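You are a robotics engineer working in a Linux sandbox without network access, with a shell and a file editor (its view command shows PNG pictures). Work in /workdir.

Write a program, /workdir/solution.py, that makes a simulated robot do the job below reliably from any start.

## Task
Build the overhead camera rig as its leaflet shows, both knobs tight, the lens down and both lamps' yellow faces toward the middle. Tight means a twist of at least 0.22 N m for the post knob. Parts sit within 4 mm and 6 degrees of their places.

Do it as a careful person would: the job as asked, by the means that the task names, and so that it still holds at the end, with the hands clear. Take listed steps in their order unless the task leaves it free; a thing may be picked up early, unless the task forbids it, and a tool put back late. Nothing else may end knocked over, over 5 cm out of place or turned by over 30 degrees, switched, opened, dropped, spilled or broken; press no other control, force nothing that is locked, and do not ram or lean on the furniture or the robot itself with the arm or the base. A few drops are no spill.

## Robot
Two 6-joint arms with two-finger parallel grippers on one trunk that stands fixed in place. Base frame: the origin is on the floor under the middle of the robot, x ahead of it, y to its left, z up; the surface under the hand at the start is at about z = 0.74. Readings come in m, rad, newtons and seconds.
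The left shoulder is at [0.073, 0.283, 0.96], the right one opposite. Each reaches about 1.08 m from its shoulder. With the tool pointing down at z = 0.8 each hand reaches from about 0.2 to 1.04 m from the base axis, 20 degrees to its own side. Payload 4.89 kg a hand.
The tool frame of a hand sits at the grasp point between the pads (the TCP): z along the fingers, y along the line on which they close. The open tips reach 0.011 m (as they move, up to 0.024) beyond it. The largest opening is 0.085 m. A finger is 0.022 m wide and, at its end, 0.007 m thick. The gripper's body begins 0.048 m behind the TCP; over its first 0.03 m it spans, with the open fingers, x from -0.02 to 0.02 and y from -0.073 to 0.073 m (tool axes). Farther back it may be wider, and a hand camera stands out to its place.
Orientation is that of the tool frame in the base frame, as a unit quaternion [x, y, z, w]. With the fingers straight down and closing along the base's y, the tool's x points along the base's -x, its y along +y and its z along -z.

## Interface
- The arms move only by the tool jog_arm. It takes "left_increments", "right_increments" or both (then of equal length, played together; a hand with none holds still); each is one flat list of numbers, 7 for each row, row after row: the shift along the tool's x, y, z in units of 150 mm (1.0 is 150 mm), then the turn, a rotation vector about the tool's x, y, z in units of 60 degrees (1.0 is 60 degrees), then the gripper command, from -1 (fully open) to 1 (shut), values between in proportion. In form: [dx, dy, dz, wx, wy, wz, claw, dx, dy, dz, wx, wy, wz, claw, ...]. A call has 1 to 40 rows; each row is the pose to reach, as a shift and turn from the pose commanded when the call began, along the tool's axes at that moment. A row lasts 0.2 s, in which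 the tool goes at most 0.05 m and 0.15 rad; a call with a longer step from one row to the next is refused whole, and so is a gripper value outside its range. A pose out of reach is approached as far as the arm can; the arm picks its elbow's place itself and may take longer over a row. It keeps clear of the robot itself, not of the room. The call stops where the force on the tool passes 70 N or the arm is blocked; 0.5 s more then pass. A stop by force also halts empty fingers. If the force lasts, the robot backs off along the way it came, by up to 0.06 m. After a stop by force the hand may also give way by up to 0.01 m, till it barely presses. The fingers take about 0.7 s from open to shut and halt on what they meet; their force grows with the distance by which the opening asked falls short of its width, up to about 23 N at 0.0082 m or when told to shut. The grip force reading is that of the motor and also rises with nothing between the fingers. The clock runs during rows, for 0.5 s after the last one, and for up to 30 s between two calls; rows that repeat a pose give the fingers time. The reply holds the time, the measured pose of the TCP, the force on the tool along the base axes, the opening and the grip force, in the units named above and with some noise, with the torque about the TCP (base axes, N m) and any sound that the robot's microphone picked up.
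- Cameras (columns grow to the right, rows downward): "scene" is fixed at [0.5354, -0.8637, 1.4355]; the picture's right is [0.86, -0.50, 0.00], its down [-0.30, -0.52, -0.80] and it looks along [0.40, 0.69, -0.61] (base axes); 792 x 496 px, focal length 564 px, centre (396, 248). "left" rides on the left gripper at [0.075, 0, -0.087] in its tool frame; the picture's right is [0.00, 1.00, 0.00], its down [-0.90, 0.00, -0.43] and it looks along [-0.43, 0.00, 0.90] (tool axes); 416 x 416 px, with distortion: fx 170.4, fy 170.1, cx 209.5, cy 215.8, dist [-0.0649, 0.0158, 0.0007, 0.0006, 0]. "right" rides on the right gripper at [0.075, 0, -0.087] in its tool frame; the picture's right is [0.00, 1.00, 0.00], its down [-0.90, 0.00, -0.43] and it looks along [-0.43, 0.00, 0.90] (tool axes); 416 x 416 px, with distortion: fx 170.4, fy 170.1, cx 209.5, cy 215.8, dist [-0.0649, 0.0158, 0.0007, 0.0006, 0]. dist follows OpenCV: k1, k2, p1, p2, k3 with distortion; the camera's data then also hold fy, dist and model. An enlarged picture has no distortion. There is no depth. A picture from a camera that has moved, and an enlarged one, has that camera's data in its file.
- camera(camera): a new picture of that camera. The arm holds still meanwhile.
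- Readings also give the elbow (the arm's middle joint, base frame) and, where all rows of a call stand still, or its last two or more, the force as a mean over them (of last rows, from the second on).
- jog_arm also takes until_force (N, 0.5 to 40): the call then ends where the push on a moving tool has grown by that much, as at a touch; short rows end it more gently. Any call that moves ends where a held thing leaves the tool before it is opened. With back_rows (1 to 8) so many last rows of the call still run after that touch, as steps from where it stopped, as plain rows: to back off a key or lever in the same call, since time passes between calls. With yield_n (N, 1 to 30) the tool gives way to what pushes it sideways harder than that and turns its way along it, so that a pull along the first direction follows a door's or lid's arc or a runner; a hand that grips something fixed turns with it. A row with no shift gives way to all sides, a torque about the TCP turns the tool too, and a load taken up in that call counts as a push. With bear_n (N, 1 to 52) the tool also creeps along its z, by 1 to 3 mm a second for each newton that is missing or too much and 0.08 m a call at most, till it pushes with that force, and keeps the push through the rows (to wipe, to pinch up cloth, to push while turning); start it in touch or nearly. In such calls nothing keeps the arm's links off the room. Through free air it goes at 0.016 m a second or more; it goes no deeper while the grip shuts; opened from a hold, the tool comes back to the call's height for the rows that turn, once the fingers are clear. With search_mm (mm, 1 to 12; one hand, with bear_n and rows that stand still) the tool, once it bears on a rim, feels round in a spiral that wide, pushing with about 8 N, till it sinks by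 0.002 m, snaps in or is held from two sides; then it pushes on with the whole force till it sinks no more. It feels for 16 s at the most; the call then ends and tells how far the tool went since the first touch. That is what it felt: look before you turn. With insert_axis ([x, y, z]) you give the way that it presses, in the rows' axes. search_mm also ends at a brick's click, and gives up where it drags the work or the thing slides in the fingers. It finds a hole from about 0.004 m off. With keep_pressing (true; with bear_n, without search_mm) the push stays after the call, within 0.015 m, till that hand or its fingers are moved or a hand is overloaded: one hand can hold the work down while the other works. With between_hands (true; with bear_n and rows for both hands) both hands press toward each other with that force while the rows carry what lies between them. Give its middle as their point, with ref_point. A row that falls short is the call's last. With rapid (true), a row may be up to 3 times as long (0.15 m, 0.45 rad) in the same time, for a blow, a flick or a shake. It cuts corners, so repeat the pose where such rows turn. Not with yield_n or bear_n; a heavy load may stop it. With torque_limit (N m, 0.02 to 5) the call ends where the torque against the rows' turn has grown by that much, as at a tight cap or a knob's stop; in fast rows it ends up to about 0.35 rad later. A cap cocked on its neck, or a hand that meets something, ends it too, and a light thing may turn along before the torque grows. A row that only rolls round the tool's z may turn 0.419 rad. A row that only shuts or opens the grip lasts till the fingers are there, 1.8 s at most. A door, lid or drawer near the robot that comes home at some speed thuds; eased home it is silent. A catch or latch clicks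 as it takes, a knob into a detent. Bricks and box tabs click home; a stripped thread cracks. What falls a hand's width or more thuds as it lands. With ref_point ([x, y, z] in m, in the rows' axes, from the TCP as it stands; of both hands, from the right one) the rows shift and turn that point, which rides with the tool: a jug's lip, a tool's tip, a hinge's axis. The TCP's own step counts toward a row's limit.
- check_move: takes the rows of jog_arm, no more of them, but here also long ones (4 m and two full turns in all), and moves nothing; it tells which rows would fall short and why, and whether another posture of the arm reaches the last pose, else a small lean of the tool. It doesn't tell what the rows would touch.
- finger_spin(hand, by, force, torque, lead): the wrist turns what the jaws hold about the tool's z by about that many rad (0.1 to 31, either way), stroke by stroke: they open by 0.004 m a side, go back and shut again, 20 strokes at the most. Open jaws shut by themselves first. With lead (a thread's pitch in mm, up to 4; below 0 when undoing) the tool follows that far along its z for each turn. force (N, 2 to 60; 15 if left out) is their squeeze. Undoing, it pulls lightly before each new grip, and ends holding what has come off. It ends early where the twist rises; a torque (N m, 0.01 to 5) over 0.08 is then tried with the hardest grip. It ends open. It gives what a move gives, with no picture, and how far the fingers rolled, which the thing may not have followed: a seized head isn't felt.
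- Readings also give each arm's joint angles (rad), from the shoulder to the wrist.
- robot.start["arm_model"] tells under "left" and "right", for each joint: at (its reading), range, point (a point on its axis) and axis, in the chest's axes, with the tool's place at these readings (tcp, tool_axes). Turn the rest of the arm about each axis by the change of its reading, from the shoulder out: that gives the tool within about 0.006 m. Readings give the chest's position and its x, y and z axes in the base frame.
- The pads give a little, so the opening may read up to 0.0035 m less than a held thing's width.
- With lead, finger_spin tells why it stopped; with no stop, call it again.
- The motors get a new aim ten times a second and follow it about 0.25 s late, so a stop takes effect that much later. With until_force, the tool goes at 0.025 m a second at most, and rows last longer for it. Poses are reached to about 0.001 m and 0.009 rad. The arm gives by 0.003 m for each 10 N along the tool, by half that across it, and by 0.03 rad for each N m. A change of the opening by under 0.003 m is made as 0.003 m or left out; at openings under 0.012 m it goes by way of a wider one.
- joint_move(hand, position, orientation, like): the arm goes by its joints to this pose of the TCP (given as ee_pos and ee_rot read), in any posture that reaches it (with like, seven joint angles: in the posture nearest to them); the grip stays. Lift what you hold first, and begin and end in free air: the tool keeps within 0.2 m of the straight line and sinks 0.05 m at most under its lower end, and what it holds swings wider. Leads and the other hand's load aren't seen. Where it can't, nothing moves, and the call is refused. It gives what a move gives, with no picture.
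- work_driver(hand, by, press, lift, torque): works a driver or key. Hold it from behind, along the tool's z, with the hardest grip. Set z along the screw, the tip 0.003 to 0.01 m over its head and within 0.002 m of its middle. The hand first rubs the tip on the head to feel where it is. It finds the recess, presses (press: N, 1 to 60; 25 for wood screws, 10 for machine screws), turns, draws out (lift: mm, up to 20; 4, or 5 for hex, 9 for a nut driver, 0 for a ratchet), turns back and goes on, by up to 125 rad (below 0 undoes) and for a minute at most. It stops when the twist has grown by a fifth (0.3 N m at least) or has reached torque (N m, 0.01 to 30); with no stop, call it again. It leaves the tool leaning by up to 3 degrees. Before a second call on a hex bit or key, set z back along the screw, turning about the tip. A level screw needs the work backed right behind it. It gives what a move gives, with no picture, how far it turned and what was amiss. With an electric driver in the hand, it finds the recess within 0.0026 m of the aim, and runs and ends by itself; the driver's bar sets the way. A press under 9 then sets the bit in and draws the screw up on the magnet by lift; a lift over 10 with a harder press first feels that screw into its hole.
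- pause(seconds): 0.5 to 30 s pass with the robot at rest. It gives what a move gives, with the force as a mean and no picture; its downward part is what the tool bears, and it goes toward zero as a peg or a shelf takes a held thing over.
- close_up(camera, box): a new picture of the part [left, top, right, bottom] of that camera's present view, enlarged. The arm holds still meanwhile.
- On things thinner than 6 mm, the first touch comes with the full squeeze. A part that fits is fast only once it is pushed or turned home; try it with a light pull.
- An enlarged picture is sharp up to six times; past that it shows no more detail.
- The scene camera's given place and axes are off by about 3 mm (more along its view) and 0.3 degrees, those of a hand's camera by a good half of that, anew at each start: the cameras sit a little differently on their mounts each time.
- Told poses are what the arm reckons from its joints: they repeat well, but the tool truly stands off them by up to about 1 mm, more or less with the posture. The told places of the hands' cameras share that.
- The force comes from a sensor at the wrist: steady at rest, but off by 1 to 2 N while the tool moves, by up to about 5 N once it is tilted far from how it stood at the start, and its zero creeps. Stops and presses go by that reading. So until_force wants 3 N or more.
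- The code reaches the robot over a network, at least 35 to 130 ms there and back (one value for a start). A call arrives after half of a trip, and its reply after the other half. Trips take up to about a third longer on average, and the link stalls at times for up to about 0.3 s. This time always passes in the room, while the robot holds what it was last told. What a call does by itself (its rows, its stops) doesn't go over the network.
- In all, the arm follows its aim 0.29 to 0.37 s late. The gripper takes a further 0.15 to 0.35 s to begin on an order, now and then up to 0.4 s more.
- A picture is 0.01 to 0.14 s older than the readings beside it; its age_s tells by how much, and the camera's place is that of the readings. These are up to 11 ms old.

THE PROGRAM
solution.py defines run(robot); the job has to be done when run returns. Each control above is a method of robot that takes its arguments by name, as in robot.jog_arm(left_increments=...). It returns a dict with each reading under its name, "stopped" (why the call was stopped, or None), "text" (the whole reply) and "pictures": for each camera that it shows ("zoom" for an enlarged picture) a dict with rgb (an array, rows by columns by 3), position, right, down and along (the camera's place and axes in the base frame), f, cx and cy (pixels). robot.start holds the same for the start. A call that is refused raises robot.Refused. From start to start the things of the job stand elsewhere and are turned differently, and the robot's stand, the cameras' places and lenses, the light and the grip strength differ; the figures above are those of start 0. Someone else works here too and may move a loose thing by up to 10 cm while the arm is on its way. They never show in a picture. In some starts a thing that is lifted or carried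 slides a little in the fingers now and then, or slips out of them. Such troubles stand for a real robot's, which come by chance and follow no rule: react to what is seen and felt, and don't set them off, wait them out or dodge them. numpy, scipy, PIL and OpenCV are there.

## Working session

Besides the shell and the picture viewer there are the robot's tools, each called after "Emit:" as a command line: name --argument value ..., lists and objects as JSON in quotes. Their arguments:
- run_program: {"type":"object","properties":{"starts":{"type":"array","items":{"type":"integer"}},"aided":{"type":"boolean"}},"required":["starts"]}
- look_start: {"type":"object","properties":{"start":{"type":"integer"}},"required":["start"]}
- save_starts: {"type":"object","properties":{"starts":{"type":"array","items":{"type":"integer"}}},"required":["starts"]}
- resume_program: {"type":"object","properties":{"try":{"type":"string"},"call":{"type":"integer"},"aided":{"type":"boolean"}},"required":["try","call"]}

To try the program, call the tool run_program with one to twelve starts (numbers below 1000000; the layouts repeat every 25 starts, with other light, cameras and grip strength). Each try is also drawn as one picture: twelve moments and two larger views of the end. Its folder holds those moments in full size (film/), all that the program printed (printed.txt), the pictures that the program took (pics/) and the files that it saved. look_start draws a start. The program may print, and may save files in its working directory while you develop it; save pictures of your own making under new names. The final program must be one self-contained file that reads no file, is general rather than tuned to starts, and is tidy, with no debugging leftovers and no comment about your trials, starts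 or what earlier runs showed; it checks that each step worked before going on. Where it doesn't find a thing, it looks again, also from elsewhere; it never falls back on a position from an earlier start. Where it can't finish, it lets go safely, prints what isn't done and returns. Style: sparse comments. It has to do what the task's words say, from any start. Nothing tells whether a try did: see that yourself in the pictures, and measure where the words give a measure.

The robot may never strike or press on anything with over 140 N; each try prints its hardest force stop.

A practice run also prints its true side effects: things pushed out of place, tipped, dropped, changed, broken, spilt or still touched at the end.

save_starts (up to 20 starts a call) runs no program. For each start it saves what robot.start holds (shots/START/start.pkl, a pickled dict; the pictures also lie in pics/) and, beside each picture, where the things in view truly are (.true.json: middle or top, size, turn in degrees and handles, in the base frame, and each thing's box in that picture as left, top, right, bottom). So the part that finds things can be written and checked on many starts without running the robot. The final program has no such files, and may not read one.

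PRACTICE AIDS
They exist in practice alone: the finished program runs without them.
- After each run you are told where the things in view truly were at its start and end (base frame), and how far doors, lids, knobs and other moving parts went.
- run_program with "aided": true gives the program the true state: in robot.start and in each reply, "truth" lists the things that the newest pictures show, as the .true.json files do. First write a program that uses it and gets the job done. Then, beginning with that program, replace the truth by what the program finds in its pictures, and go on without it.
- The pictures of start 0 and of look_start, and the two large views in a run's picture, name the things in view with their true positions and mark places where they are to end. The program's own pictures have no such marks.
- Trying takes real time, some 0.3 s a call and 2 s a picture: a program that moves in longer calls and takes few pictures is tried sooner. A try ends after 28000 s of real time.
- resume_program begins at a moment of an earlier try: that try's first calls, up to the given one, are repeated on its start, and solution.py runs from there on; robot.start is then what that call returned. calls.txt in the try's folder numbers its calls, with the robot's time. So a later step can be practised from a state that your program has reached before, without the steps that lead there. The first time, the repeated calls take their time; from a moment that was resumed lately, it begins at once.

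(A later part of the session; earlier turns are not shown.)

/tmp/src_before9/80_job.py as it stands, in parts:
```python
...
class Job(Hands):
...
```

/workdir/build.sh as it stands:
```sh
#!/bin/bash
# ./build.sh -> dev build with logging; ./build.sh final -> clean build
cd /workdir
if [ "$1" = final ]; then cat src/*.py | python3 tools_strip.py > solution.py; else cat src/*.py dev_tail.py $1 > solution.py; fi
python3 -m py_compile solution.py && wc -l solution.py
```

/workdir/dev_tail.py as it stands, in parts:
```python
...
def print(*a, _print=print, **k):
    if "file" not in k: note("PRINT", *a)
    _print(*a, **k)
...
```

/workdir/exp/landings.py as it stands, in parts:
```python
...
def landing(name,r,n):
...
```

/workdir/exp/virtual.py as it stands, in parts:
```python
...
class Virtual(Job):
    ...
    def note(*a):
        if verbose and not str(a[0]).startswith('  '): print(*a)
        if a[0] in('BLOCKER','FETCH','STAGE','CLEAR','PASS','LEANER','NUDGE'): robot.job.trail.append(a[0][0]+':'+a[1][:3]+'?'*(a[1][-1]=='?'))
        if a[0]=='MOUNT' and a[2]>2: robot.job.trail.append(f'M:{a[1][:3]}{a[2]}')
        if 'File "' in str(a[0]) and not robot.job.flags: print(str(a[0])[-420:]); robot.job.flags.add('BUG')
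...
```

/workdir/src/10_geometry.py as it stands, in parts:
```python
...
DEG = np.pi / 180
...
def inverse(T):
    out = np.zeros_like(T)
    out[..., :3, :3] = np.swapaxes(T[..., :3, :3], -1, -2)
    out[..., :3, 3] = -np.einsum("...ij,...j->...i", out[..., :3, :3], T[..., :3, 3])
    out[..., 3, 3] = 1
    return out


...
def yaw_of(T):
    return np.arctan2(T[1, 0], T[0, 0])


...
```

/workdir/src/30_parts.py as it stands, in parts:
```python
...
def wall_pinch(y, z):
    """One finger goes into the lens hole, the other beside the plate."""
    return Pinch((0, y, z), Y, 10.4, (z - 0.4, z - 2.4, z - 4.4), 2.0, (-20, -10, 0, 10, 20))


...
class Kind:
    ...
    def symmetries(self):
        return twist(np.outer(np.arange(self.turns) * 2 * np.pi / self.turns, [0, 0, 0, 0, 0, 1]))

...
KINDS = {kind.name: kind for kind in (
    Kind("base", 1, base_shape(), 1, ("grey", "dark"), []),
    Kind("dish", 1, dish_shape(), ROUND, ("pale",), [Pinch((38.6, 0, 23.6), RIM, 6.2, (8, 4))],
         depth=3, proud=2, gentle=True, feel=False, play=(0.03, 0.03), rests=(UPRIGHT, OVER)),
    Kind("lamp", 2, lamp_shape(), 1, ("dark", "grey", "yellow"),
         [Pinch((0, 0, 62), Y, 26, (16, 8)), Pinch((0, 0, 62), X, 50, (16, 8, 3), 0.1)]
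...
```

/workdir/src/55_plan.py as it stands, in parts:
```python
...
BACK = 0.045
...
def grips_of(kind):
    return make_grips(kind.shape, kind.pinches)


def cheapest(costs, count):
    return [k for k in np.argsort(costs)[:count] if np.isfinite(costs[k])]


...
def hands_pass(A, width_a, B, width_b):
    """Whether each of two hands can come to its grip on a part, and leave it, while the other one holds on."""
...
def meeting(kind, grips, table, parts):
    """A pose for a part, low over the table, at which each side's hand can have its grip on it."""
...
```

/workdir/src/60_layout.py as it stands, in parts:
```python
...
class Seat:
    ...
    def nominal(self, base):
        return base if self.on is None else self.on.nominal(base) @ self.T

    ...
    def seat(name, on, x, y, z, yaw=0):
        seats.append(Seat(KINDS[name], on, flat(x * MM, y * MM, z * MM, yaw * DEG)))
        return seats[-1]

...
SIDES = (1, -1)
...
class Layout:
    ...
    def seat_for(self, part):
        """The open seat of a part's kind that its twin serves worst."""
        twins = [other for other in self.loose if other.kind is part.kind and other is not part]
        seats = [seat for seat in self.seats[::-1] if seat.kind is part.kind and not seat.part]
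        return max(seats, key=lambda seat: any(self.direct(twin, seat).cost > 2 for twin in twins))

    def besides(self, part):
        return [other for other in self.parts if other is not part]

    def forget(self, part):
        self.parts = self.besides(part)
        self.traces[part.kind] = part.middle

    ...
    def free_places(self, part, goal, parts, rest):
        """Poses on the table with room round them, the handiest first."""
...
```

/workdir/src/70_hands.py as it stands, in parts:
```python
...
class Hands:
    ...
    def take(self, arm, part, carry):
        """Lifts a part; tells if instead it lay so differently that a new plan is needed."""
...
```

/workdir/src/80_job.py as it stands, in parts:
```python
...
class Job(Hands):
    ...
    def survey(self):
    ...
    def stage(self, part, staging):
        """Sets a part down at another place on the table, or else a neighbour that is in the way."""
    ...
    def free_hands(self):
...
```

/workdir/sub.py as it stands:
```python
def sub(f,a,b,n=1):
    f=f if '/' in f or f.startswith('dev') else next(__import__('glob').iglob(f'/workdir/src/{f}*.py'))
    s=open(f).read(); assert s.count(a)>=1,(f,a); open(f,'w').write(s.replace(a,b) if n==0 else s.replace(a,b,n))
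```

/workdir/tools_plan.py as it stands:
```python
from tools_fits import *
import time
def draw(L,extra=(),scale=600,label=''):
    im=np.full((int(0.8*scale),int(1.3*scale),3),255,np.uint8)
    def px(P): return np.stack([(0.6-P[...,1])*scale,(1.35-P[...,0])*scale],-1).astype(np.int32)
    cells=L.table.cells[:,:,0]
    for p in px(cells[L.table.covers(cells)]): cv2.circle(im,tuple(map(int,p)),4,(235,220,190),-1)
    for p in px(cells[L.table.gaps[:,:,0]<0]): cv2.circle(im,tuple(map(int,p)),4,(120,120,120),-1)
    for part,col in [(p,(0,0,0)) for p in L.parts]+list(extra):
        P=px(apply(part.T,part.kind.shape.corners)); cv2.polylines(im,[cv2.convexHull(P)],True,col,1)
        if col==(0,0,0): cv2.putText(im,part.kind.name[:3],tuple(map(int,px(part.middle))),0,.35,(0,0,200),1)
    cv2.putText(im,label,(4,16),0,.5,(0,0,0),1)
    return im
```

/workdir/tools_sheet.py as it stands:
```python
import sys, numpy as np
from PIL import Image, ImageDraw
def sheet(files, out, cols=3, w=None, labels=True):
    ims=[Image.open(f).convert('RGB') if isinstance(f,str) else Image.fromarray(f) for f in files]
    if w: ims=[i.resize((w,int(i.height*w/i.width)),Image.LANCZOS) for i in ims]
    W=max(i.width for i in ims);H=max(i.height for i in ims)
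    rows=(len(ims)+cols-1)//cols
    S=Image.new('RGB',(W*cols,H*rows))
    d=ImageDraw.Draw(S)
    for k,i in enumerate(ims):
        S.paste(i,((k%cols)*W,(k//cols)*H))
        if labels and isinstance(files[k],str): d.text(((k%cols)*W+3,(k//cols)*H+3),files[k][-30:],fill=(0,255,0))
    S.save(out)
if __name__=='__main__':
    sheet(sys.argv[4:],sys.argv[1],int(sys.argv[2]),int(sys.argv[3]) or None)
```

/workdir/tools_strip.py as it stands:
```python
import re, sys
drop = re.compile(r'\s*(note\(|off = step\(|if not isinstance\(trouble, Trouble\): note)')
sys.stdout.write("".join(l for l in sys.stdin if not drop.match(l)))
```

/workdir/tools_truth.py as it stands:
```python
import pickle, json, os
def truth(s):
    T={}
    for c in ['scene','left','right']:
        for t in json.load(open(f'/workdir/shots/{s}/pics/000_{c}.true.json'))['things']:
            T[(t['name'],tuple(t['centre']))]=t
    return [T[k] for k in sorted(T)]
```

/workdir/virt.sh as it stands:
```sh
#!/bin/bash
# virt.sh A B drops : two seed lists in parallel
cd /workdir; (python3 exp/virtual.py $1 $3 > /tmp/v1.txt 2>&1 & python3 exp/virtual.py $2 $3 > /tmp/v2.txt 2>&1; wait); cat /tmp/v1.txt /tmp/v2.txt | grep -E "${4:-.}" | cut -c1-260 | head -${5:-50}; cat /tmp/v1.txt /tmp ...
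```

```bash
cd /workdir && cat > /tmp/t.py <<'E'
import sys; sys.argv=['x','1']; sys.path[:0]=['/workdir','/workdir/exp']
from landings import *
import dev_common as C
np.set_printoptions(precision=2,suppress=True,linewidth=200)
for n in (0,5,10):
    L,part=landing('cradle',1,n); kind=part.kind; seat=L.seat_for(part); now=L.besides(part)
    takes=L.takes(part,part.T,now); grips=grips_of(kind)
    print(n,part.middle,{s:(np.isfinite(t.costs).sum(),(t.costs+grips.costs).min()) for s,t in takes.items()})
    for cost,place in itertools.islice(L.free_places(part,seat.nominal(L.site),now,kind.rests[0]),3):
        lands=L.takes(part,place,now); back=inverse(part.T); pairs=[]
        for side in SIDES:
            first,second=grips.costs+takes[side].costs,grips.costs+lands[-side].costs
            for i,j,turn in itertools.product(cheapest(first,24),cheapest(second,40),kind.symmetries[:6]):
                given,taken=back@takes[side].tools[i],turn@grips.poses[j]
                if -0.8<given[:3,2]@taken[:3,2]<0.5: pairs.append((first[i]+second[j],side,i,j,given,taken))
        fit=[p for p in sorted(pairs,key=lambda p:p[0]) if hands_pass(p[4],grips.widths[p[2]],p[5],grips.widths[p[3]])]
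        met=[meeting(kind,{p[1]:p[4],-p[1]:p[5]},L.table,now) is not None for p in fit[:8]]
        print('  ',place[:3,3],round(yaw_of(place)/DEG),{s:np.isfinite(t.costs).sum() for s,t in lands.items()},len(pairs),len(fit),met)
E
OMP_NUM_THREADS=1 python3 /tmp/t.py 2>&1 | tail -20 | cut -c1-220
```

```text
0 [ 0.92 -0.27  0.75] {1: (np.int64(0), np.float64(inf)), -1: (np.int64(60), np.float64(0.005517818149621859))}
   [ 0.84 -0.3   0.74] 0 {1: np.int64(0), -1: np.int64(188)} 0 0 []
   [ 0.86 -0.36  0.74] 30 {1: np.int64(0), -1: np.int64(232)} 0 0 []
   [ 0.8  -0.34  0.74] 90 {1: np.int64(0), -1: np.int64(205)} 0 0 []
5 [ 0.81 -0.33  0.75] {1: (np.int64(0), np.float64(inf)), -1: (np.int64(188), np.float64(0.003656509598869555))}
   [ 0.86 -0.34  0.74] 0 {1: np.int64(0), -1: np.int64(169)} 0 0 []
   [ 0.81 -0.4   0.74] 90 {1: np.int64(0), -1: np.int64(203)} 0 0 []
   [ 0.84 -0.44  0.74] 120 {1: np.int64(0), -1: np.int64(231)} 0 0 []
10 [ 0.81 -0.3   0.75] {1: (np.int64(0), np.float64(inf)), -1: (np.int64(344), np.float64(0.016238057747088877))}
   [ 0.84 -0.32  0.74] 0 {1: np.int64(0), -1: np.int64(178)} 0 0 []
   [ 0.81 -0.36  0.74] 30 {1: np.int64(0), -1: np.int64(221)} 0 0 []
   [ 0.68 -0.1   0.74] 90 {1: np.int64(241), -1: np.int64(238)} 168 0 []
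```

```bash
cd /workdir && cat > /tmp/e.py <<'E'
from sub import sub
sub('55','''def backed(T, by=BACK):''','''def varied(costs, tools, count):
    """The cheapest of some tool poses, without those that differ little from a cheaper one."""
    order = np.array(cheapest(costs, 500), int)
    keys = np.round(np.c_[tools[order, :3, 3] / 0.025, tools[order, :3, 2] * 4, tools[order, :3, 0]]).astype(int)
    return order[np.sort(np.unique(keys, axis=0, return_index=True)[1])][:count]


def backed(T, by=BACK):''')
sub('60','''            for i, j, turn in itertools.product(cheapest(first, 24), cheapest(second, 40), part.kind.symmetries[:6]):''',
'''            choices = varied(first, takes[side].tools, 24), varied(second, lands[-side].tools, 40), part.kind.symmetries[:6]
            for i, j, turn in itertools.product(*choices):''')
sub('60','itertools.islice(places, 8 if hands == 2 else 60 if usual else 24)','itertools.islice(places, 60 if usual and hands == 1 else 24)')
E
PYTHONPATH=. python3 /tmp/e.py; export OMP_NUM_THREADS=1; (timeout 500 python3 exp/landings.py 12 dish,bar,hood > /tmp/a.txt 2>&1 & timeout 500 python3 exp/landings.py 16 cradle > /tmp/b.txt 2>&1; wait); cat /tmp/a.txt /tmp/b.txt | cut -c1-200 | tail
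```

```text
dish 0 . . . . . . . . . . . . 11s
dish 1 X X X X X X X X X X X X 27s
bar 0 . . . . n. . . . s. . . X 11s
bar 1 P. P. X P. P. P. P. P. P. P. P. P. 35s
hood 0 . . . . . . . . . . . . 14s
hood 1 . P. . P. . P. . . . . . . 16s
hood 2 s. . . . . . . . . s. . . 19s
hood 3 P. P. P. P. P. P. P. P. P. P. P. P. 51s
cradle 0 s. . . X . . . . . X . . . . . . 19s
cradle 1 P. P. P. P. P. P. P. P. P. P. P. P. X P. P. X 71s
```

```bash
cd /workdir; export OMP_NUM_THREADS=1; (timeout 560 python3 exp/landings.py 16 post,knob,microphone,windscreen > /tmp/a.txt 2>&1 & timeout 560 python3 exp/landings.py 8 camera,lamp > /tmp/b.txt 2>&1; wait); cat /tmp/a.txt /tmp/b.txt | cut -c1-200 | tail -24
```

```text
post 0 . . . . . nns. . . . . s. . . . . . 96s
knob 0 . . . s. . . s. . . . . s. . . . . 6s
knob 1 s. X . . cs. s. s. s. nX P. . s. s. . s. . 27s
knob 2 P. P. P. P. P. P. P. P. P. P. P. P. P. P. P. P. 31s
microphone 0 . . . . . . . . . . . . . . . . 52s
microphone 1 . . . . . . . . P. . P. . X . . . 57s
windscreen 0 . X . . . . . . . . . . . . . . 27s
windscreen 1 s. s. . . . P. . . . X . s. X . s. . 86s
camera 0 . . . . . . . . 4s
camera 1 X . . . . s. . . 14s
camera 2 . X . . . . . . 13s
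camera 3 . . . . P. P. s. . 12s
camera 4 P. . . . . . P. . 10s
camera 5 P. P. X P. P. P. P. P. 31s
camera 6 P. P. P. P. P. X P. P. 37s
camera 7 P. P. P. P. P. P. X P. 30s
lamp 0 . . . . . . . . 8s
lamp 1 . . P. . . P. s. . 21s
lamp 2 P. s. . s. P. . s. s. 19s
lamp 3 s. . . s. s. s. . s. 13s
lamp 4 s. P. . s. s. s. s. s. 21s
lamp 5 P. P. P. P. P. P. P. P. 38s
```

```bash
cd /workdir && cat > exp/wall.py <<'E'

# dev: two surveys, then bar and cradle are moved by the wall pinch alone
def _work(self):
    self.free_hands()
    self.survey()
    if self.surveys == 1:
        if not self.layout.missing:
            self.layout.forget(next(p for p in self.layout.parts if p.kind.name == "microphone"))
        self.survey()
    for name in ("cradle", "bar"):
        kind = KINDS[name]
        kind.pinches = [p for p in kind.pinches if p.width == 10.4 or (name == "bar" and p.point[0] == 0) or (name == "cradle" and p.point[0] == 0)]
        for p in kind.pinches:
            p.cost = 0 if p.width == 10.4 else 5
        grips_of.cache_clear()
        part = next(p for p in self.layout.parts if p.kind is kind)
        for _ in range(2):
            staging = self.layout.staging(part, self.layout.seat_for(part))
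            note("WALL", name, staging.cost, [c.width for c in staging.carries], [c.take[:3, 2] for c in staging.carries])
            if staging.carries:
                self.stage(part, staging)
Job.work = _work
TRIES = 2
E
./build.sh exp/wall.py
```

```text
2798 solution.py
```

Emit:
run_program --starts '[218,1,3]' --aided true

```text
start 218: the program ran to its end; ended at 320 s after 211 calls; force stops 0; side effects: none; picture: runs/044_start218/film.png
truly, at the start (base frame, m): rig base middle [0.859, -0.167, 0.76], turned -97.0 degrees; prop dish middle [0.82, -0.442, 0.756], turned 173.0 degrees; cross bar middle [0.715, -0.193, 0.754], turned -92.0 degrees; square post middle [0.76, 0.27, 0.75], turned -75.0 degrees; camera cradle middle [0.733, -0.559, 0.75], turned -7.0 degrees; pocket camera middle [0.694, -0.44, 0.766], turned 64.0 degrees; diffuser hood middle [0.829, 0.053, 0.756], turned -23.0 degrees; microphone middle [0.685, -0.643, 0.773], turned -15.0 degrees; video lamp middle [0.875, 0.176, 0.781], turned 97.0 degrees; microphone windscreen middle [0.633, -0.23, 0.761], turned 133.0 degrees; diffuser hood middle [0.682, 0.06, 0.756], turned 82.0 degrees; square post middle [0.845, 0.107, 0.75], turned -90.0 degrees; video lamp middle [0.643, -0.16, 0.781], turned -47.0 degrees; post knob middle [0.916, -0.451, 0.75], turned -177.0 degrees; post knob middle [1.009, -0.275, 0.75], turned 156.0 degrees; chili relish pot middle [0.677, 0.41, 0.758], turned -90.0 degrees
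truly, at the end (base frame, m): rig base middle [0.859, -0.167, 0.76], turned -97.0 degrees; prop dish middle [0.82, -0.442, 0.756], turned 173.0 degrees; cross bar middle [0.72, -0.182, 0.754], turned -90.0 degrees; square post middle [0.76, 0.27, 0.75], turned -75.0 degrees; camera cradle middle [0.78, -0.56, 0.75], turned 0.0 degrees; pocket camera middle [0.694, -0.44, 0.766], turned 64.0 degrees; diffuser hood middle [0.829, 0.053, 0.756], turned -23.0 degrees; microphone middle [0.685, -0.643, 0.773], turned -15.0 degrees; video lamp middle [0.875, 0.176, 0.781], turned 97.0 degrees; microphone windscreen middle [0.633, -0.23, 0.761], turned 133.0 degrees; diffuser hood middle [0.682, 0.06, 0.756], turned 82.0 degrees; square post middle [0.845, 0.107, 0.75], turned -90.0 degrees; video lamp middle [0.643, -0.16, 0.781], turned -47.0 degrees; post knob middle [0.916, -0.451, 0.75], turned -177.0 degrees; post knob middle [1.009, -0.275, 0.75], turned 156.0 degrees; artichoke fritter middle [0.677, 0.58, 0.758], turned -73.0 degrees
Not done: dish, lamp, lamp, hood, hood, post, post, bar, knob, knob, cradle, camera, microphone, windscreen

start 1: the program ran to its end; ended at 324 s after 214 calls; force stops 0; side effects: none; picture: runs/044_start1/film.png
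truly, at the start (base frame, m): rig base middle [0.862, -0.082, 0.76], turned -88.0 degrees; prop dish middle [1.064, -0.208, 0.756], turned 28.0 degrees; cross bar middle [0.677, -0.067, 0.754], turned -81.0 degrees; square post middle [0.74, 0.336, 0.75], turned -89.0 degrees; camera cradle middle [0.864, -0.378, 0.75], turned 40.0 degrees; pocket camera middle [0.68, -0.329, 0.766], turned 123.0 degrees; diffuser hood middle [0.673, 0.408, 0.756], turned 70.0 degrees; microphone middle [0.739, -0.51, 0.773], turned -148.0 degrees; video lamp middle [0.672, 0.239, 0.781], turned -118.0 degrees; microphone windscreen middle [0.712, -0.426, 0.761], turned 52.0 degrees; diffuser hood middle [0.871, 0.146, 0.756], turned -144.0 degrees; square post middle [0.831, 0.246, 0.75], turned -91.0 degrees; video lamp middle [0.927, 0.388, 0.781], turned -121.0 degrees; post knob middle [1.075, -0.318, 0.75], turned 174.0 degrees; post knob middle [1.085, -0.4, 0.75], turned -178.0 degrees; chili relish pot middle [0.677, 0.51, 0.758], turned -90.0 degrees
truly, at the end (base frame, m): rig base middle [0.862, -0.082, 0.76], turned -88.0 degrees; prop dish middle [1.064, -0.208, 0.756], turned 28.0 degrees; cross bar middle [0.705, -0.06, 0.754], turned 90.0 degrees; square post middle [0.74, 0.336, 0.75], turned -89.0 degrees; camera cradle middle [0.856, -0.361, 0.75], turned 0.0 degrees; pocket camera middle [0.68, -0.329, 0.766], turned 123.0 degrees; diffuser hood middle [0.673, 0.408, 0.756], turned 70.0 degrees; microphone middle [0.739, -0.51, 0.773], turned -148.0 degrees; video lamp middle [0.672, 0.239, 0.781], turned -118.0 degrees; microphone windscreen middle [0.712, -0.426, 0.761], turned 52.0 degrees; diffuser hood middle [0.871, 0.146, 0.756], turned -144.0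 degrees; square post middle [0.831, 0.246, 0.75], turned -91.0 degrees; video lamp middle [0.927, 0.388, 0.781], turned -121.0 degrees; post knob middle [1.075, -0.318, 0.75], turned 174.0 degrees; post knob middle [1.085, -0.4, 0.75], turned -178.0 degrees; artichoke fritter middle [0.677, 0.61, 0.758], turned -114.0 degrees
Not done: dish, lamp, lamp, hood, hood, post, post, bar, knob, knob, cradle, camera, microphone, windscreen

start 3: the program ran to its end; ended at 288 s after 212 calls; force stops 0; side effects: none; picture: runs/044_start3/film.png
truly, at the start (base frame, m): rig base middle [0.888, -0.088, 0.76], turned -88.0 degrees; prop dish middle [0.95, -0.479, 0.756], turned -5.0 degrees; cross bar middle [0.69, -0.113, 0.754], turned -87.0 degrees; square post middle [0.75, 0.34, 0.75], turned -73.0 degrees; camera cradle middle [0.771, -0.352, 0.75], turned -88.0 degrees; pocket camera middle [0.706, -0.482, 0.766], turned -163.0 degrees; diffuser hood middle [0.93, 0.176, 0.756], turned 6.0 degrees; microphone middle [0.675, -0.337, 0.773], turned 77.0 degrees; video lamp middle [0.701, 0.128, 0.781], turned 58.0 degrees; microphone windscreen middle [0.903, -0.313, 0.761], turned 55.0 degrees; diffuser hood middle [0.706, 0.432, 0.756], turned 68.0 degrees; square post middle [0.815, 0.263, 0.75], turned -90.0 degrees; video lamp middle [0.814, 0.189, 0.781], turned 11.0 degrees; post knob middle [1.066, -0.363, 0.75], turned 25.0 degrees; post knob middle [1.012, -0.281, 0.75], turned 12.0 degrees
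truly, at the end (base frame, m): rig base middle [0.888, -0.088, 0.76], turned -88.0 degrees; prop dish middle [0.95, -0.479, 0.756], turned -5.0 degrees; cross bar middle [0.645, -0.1, 0.754], turned -90.0 degrees; square post middle [0.75, 0.34, 0.75], turned -73.0 degrees; camera cradle middle [0.796, -0.381, 0.75], turned -60.0 degrees; pocket camera middle [0.706, -0.482, 0.766], turned -163.0 degrees; diffuser hood middle [0.93, 0.176, 0.756], turned 6.0 degrees; microphone middle [0.675, -0.337, 0.773], turned 77.0 degrees; video lamp middle [0.701, 0.128, 0.781], turned 58.0 degrees; microphone windscreen middle [0.903, -0.313, 0.761], turned 55.0 degrees; diffuser hood middle [0.706, 0.432, 0.756], turned 68.0 degrees; square post middle [0.815, 0.263, 0.75], turned -90.0 degrees; video lamp middle [0.814, 0.189, 0.781], turned 11.0 degrees; post knob middle [1.066, -0.363, 0.75], turned 25.0 degrees; post knob middle [1.012, -0.281, 0.75], turned 12.0 degrees; artichoke fritter middle [0.677, 0.61, 0.758], turned -114.0 degrees
Not done: dish, lamp, lamp, hood, hood, post, post, bar, knob, knob, cradle, camera, microphone, windscreen
```

```bash
cd /workdir; for s in 218 1 3; do echo == $s; grep -vE "last|base seen" runs/044_start$s/log.txt | cut -c1-190 | head -34; done
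```

```text
== 218
[48] found 14
[94] rough [('microphone', np.float64(0.38), array([ 685.4, -641.2,  773.4]), array([0., 0., 1.]))]
[104] found [('microphone', np.float64(0.41), array([ 685.3, -642. ,  772.9]), array([0., 0., 1.]))]
[104] WALL cradle 0.553 [np.float64(0.010400000000000001)] [array([ 0., -0., -1.])]
[110]   loose cradle [np.float64(0.51)] [-1.  -0.7  1.4  0.  -0.  -0.8]
[116]   grip right 0.0064 0.0104 [ 0.2  0.6 -0.1 -3.5 -6.8  0.5]
[118]   load SUNK [np.float64(0.18), np.float64(0.51), np.float64(0.55)] [  0.   -1.3   0.3  -2.1 -17.    8.7] 0.0064
[120]   load  [np.float64(0.5), np.float64(0.56), np.float64(0.57)] [-0.  -0.  -0.   0.1 -0.2 -0.2] 0.0064
[122]   load  [np.float64(0.48), np.float64(0.55), np.float64(0.56)] [ 0.  -0.   0.  -0.  -0.2 -0.2] 0.0064
[123]   set down 0.0005 [-0.6  0.   2.2]
[130]   loose cradle [np.float64(0.51)] [ -0.3  -0.2  -0.7  -0.   -0.  -10.8]
[130] WALL cradle 0.5247 [np.float64(0.010400000000000001)] [array([ 0., -0., -1.])]
[136]   loose cradle [np.float64(0.49)] [ 0.1 -0.3  0.   0.  -0.   0.8]
[142]   grip right 0.0064 0.0104 [-0.5  0.   0.1 -0.4 -0.  -4.5]
[144]   load SUNK [np.float64(0.14), np.float64(0.54), np.float64(0.58)] [ -0.6  -1.4   0.1  -2.5 -15.5   5.7] 0.0064
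[146]   load  [np.float64(0.56), np.float64(0.61), np.float64(0.61)] [-0.1 -0.1 -0.   0.  -0.1 -0.2] 0.0064
[148]   load  [np.float64(0.53), np.float64(0.59), np.float64(0.59)] [-0.  -0.1  0.  -0.1 -0.1 -0.2] 0.0064
[149]   set down 0.0005 [-0.3  0.6  1.9]
[156]   loose cradle [np.float64(0.51)] [ 0.6  0.2 -0.6  0.  -0.  -9.6]
[156] WALL bar 1.2588 [np.float64(0.010400000000000001)] [array([ 0. ,  0.2, -1. ])]
[162]   loose bar [np.float64(0.54), np.float64(0.54)] [-1.  -0.1 -0.3  0.  -0.  -0.5]
[170]   grip right 0.0064 0.0104 [ 0.4 -0.4  0.3  1.7  5.1 -3.4]
[172]   load SLID [np.float64(0.07), np.float64(0.64), np.float64(0.74)] [ -0.3   1.7   0.7  -0.5 -11.   -5.3] 0.0064
[174]   load  [np.float64(0.71), np.float64(0.75), np.float64(0.76)] [-0.   0.  -0.  -0.1 -0.1 -0. ] 0.0064
[176]   load  [np.float64(0.73), np.float64(0.76), np.float64(0.77)] [-0.   0.   0.   0.   0.1 -0.1] 0.0064
[177]   set down 0.0007 [ 0.9  0.8 -2.6]
[184]   loose bar [np.float64(0.56), np.float64(0.55)] [-0.2  0.3 -0.7  1.4  0.1  2.1]
[184] WALL bar 1.2514 [np.float64(0.010400000000000001)] [array([-0. ,  0.2, -1. ])]
[190]   loose bar [np.float64(0.54), np.float64(0.54)] [-0.  -0.2  0.6  0.   0.   0.2]
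[196]   grip right 0.0064 0.0104 [ 0.  -0.5 -1.2  1.2  4.6 -2.1]
[198]   load SLID [np.float64(0.07), np.float64(0.63), np.float64(0.74)] [-0.1  1.7  0.6 -0.2 -9.2 -4.6] 0.0064
[200]   load  [np.float64(0.72), np.float64(0.75), np.float64(0.76)] [-0.   0.  -0.  -0.1 -0.1  0.1] 0.0064
[202]   load  [np.float64(0.73), np.float64(0.75), np.float64(0.75)] [-0.   0.  -0.  -0.   0.  -0.1] 0.0064
[203]   set down 0.0003 [ 0.8  0.1 -1.7]
== 1
[48] found 15
[94] rough [('microphone', np.float64(0.44), array([ 737.9, -510. ,  773.5]), array([ 0., -0.,  1.]))]
[104] found [('microphone', np.float64(0.48), array([ 738.5, -509.7,  772.9]), array([-0., -0.,  1.]))]
[104] WALL cradle 0.6207 [np.float64(0.010400000000000001)] [array([-0., -0., -1.])]
[110]   loose cradle [np.float64(0.51)] [ 0.4  1.  -0.3 -0.  -0.   1. ]
[116]   grip right 0.0065 0.0104 [-0.3 -0.6 -0.1  7.1  1.2  1.9]
[118]   load SLID [np.float64(0.14), np.float64(0.45), np.float64(0.52)] [ 0.6 -1.8  0.1  1.5 -7.5  2.4] 0.0065
[120]   load  [np.float64(0.59), np.float64(0.61), np.float64(0.61)] [-0.  -0.  -0.   0.1 -0.2 -0.1] 0.0065
[122]   load  [np.float64(0.58), np.float64(0.6), np.float64(0.6)] [-0.  -0.  -0.   0.1 -0.1 -0.2] 0.0065
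[123]   set down -0.0002 [-0.2  0.2 -0.1]
[130]   loose cradle [np.float64(0.56)] [-0.  -0.4 -0.9 -0.  -0.  -7.4]
[130] WALL cradle 0.5782 [np.float64(0.010400000000000001)] [array([ 0., -0., -1.])]
[136]   loose cradle [np.float64(0.55)] [-0.1  0.1  0.2 -0.  -0.   0.8]
[142]   grip right 0.0065 0.0104 [ 0.  -0.1 -0.2  0.1  1.8 -1.8]
[144]   load SUNK [np.float64(0.27), np.float64(0.55), np.float64(0.59)] [ -0.2  -1.5   0.4  -2.8 -10.    7.9] 0.0065
[146]   load  [np.float64(0.57), np.float64(0.62), np.float64(0.63)] [-0.  -0.1 -0.   0.  -0.1 -0.1] 0.0065
[148]   load  [np.float64(0.56), np.float64(0.61), np.float64(0.61)] [-0.  -0.1  0.  -0.  -0.1 -0.1] 0.0065
[149]   set down 0.0003 [0.6 0.  0.9]
[156]   loose cradle [np.float64(0.54)] [ 0.8 -0.5 -0.9 -0.   0.  -6.9]
[156] WALL bar 0.5955 [np.float64(0.010400000000000001)] [array([ 0., -0., -1.])]
[163]   loose bar [np.float64(0.66), np.float64(0.66)] [ 0.5  0.6 -0.2 -0.  -0.  -0.4]
[173]   grip left 0.0065 0.0104 [-0.1 -0.5 -0.4 -2.9 -3.  -0.2]
[175]   load SLID [np.float64(0.07), np.float64(0.7), np.float64(0.82)] [-0.4  1.6  1.2 -2.3 -4.6 -3.8] 0.0065
[177]   load  [np.float64(0.8), np.float64(0.87), np.float64(0.88)] [ 0.   0.1 -0.  -0.1 -0.2 -0.7] 0.0065
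[179]   load  [np.float64(0.83), np.float64(0.88), np.float64(0.89)] [ 0.   0.  -0.  -0.2 -0.3 -0.3] 0.0065
[180]   set down 0.0 [ 0.1 -0.5 -2.3]
[187]   loose bar [np.float64(0.63), np.float64(0.63)] [-0.8  1.  -0.6  0.4 -0.3  6.1]
[187] WALL bar 0.5453 [np.float64(0.010400000000000001)] [array([ 0.,  0., -1.])]
[193]   loose bar [np.float64(0.65), np.float64(0.65)] [ 0.3  0.1  0.3 -0.9  0.2  0.2]
[199]   grip left 0.0065 0.0104 [-0.4  0.1 -0.1  1.4 -0.1 -2.3]
[201]   load SUNK [np.float64(0.11), np.float64(0.71), np.float64(0.77)] [-0.1  1.1  0.6 -1.  -6.9 -9. ] 0.0065
[203]   load  [np.float64(0.7), np.float64(0.77), np.float64(0.79)] [-0.   0.1 -0.  -0.  -0.1 -0. ] 0.0065
[205]   load  [np.float64(0.7), np.float64(0.77), np.float64(0.78)] [-0.   0.1  0.  -0.  -0.1 -0. ] 0.0065
[206]   set down 0.0004 [-0.2  0.7 -2.6]
== 3
[48] found 15
[94] rough [('microphone', np.float64(0.52), array([ 674.2, -337. ,  772.2]), array([-0.,  0.,  1.]))]
[104] found [('microphone', np.float64(0.62), array([ 674.7, -337.1,  771.9]), array([ 0., -0.,  1.]))]
[104] WALL cradle 0.9549 [np.float64(0.010400000000000001)] [array([-0.,  0., -1.])]
[110]   loose cradle [np.float64(0.63)] [ 0.6  1.8 -0.3 -0.  -0.  -1. ]
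[116]   grip right 0.0064 0.0104 [ 0.  -0.2 -0.1  1.5 -2.2  0.9]
[118]   load SUNK [np.float64(0.23), np.float64(0.59), np.float64(0.62)] [  0.1   1.2   0.6   2.2 -14.8  -5. ] 0.0064
[120]   load  [np.float64(0.62), np.float64(0.65), np.float64(0.65)] [ 0.   0.   0.   0.   0.1 -0. ] 0.0064
[122]   load  [np.float64(0.6), np.float64(0.64), np.float64(0.64)] [ 0.   0.   0.   0.   0.1 -0.1] 0.0064
[123]   set down -0.0001 [-0.5 -0.2  1.7]
[130]   loose cradle [np.float64(0.55)] [ 0.8  0.8 -1.6 -0.   0.   9.1]
[130] WALL cradle 0.9082 [np.float64(0.010400000000000001)] [array([-0., -0., -1.])]
[136]   loose cradle [np.float64(0.55)] [ 0.  -0.3  0.  -0.   0.  -0.6]
[144]   grip right 0.0064 0.0104 [-0.   0.1 -0.4 -2.   1.1 -1.6]
[146]   load SUNK [np.float64(0.28), np.float64(0.61), np.float64(0.64)] [ 0.   1.2  0.5  1.1 -5.3 -3.3] 0.0064
[148]   load  [np.float64(0.61), np.float64(0.66), np.float64(0.66)] [ 0.   0.  -0.  -0.  -0.1  0. ] 0.0064
[150]   load  [np.float64(0.6), np.float64(0.64), np.float64(0.64)] [-0.   0.1 -0.  -0.  -0.1 -0. ] 0.0064
[151]   set down -0.0012 [-0.2  0.1  1.1]
[158]   loose cradle [np.float64(0.58)] [ 0.6  0.8 -1.8 -0.   0.   7.6]
[158] WALL bar 1.061 [np.float64(0.010400000000000001)] [array([ 0., -0., -1.])]
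[165]   loose bar [np.float64(0.6), np.float64(0.6)] [ 1.6 -0.1  0.5 -0.  -0.  -0.5]
[171]   grip left 0.0064 0.0104 [ 0.2  0.1 -0.1  0.1  0.1 -2.9]
[173]   load SLID [np.float64(0.07), np.float64(0.65), np.float64(0.74)] [ -0.    1.4   1.1  -0.4 -10.8  -7.9] 0.0064
[175]   load  [np.float64(0.75), np.float64(0.79), np.float64(0.8)] [-0.   0.  -0.  -0.1 -0.1  0. ] 0.0064
[177]   load  [np.float64(0.77), np.float64(0.78), np.float64(0.79)] [0.  0.  0.  0.  0.  0.1] 0.0064
[178]   set down 0.0015 [ 0.   0.4 -2.3]
[185]   loose bar [np.float64(0.59), np.float64(0.59)] [ 1.5 -0.8 -0.2 -0.  -0.   4.2]
[185] WALL bar 1.0315 [np.float64(0.010400000000000001)] [array([ 0., -0., -1.])]
[191]   loose bar [np.float64(0.58), np.float64(0.58)] [-0.1 -0.1 -0.2 -0.4 -0.5 -0.4]
[197]   grip left 0.0064 0.0104 [-0.1  0.2 -0.8  2.  -2.6 -0.7]
[199]   load SLID [np.float64(0.07), np.float64(0.67), np.float64(0.76)] [ -0.5   1.3   1.8  -0.3 -12.   -8.1] 0.0064
[201]   load  [np.float64(0.76), np.float64(0.78), np.float64(0.8)] [-0.   0.  -0.  -0.  -0.1 -0. ] 0.0064
[203]   load  [np.float64(0.77), np.float64(0.78), np.float64(0.79)] [0. 0. 0. 0. 0. 0.] 0.0064
[204]   set down 0.0017 [ 0.1  0.5 -2. ]
```

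```bash
cd /workdir && cat > /tmp/e.py <<'E'
from sub import sub
sub('30','Y, 10.4, (z','Y, 6.6, (z')
sub('30','for y in (-19.8, 19.8)','for y in (-21.7, 21.7)')
sub('30','wall_pinch(19.8, 4)','wall_pinch(21.7, 4)')
E
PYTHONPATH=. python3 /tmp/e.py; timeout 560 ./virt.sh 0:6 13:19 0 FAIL
```

```text
12 ok 0 failed
```

```bash
cd /workdir && timeout 570 ./virt.sh 6:13 19:25 0 FAIL; rm -rf versions/src_045; cp -r src versions/src_045; ./build.sh; df -h /workdir | tail -1
```

```text
13 ok 0 failed
2775 solution.py
/dev/vda        252G   18G   65G  22% /
```

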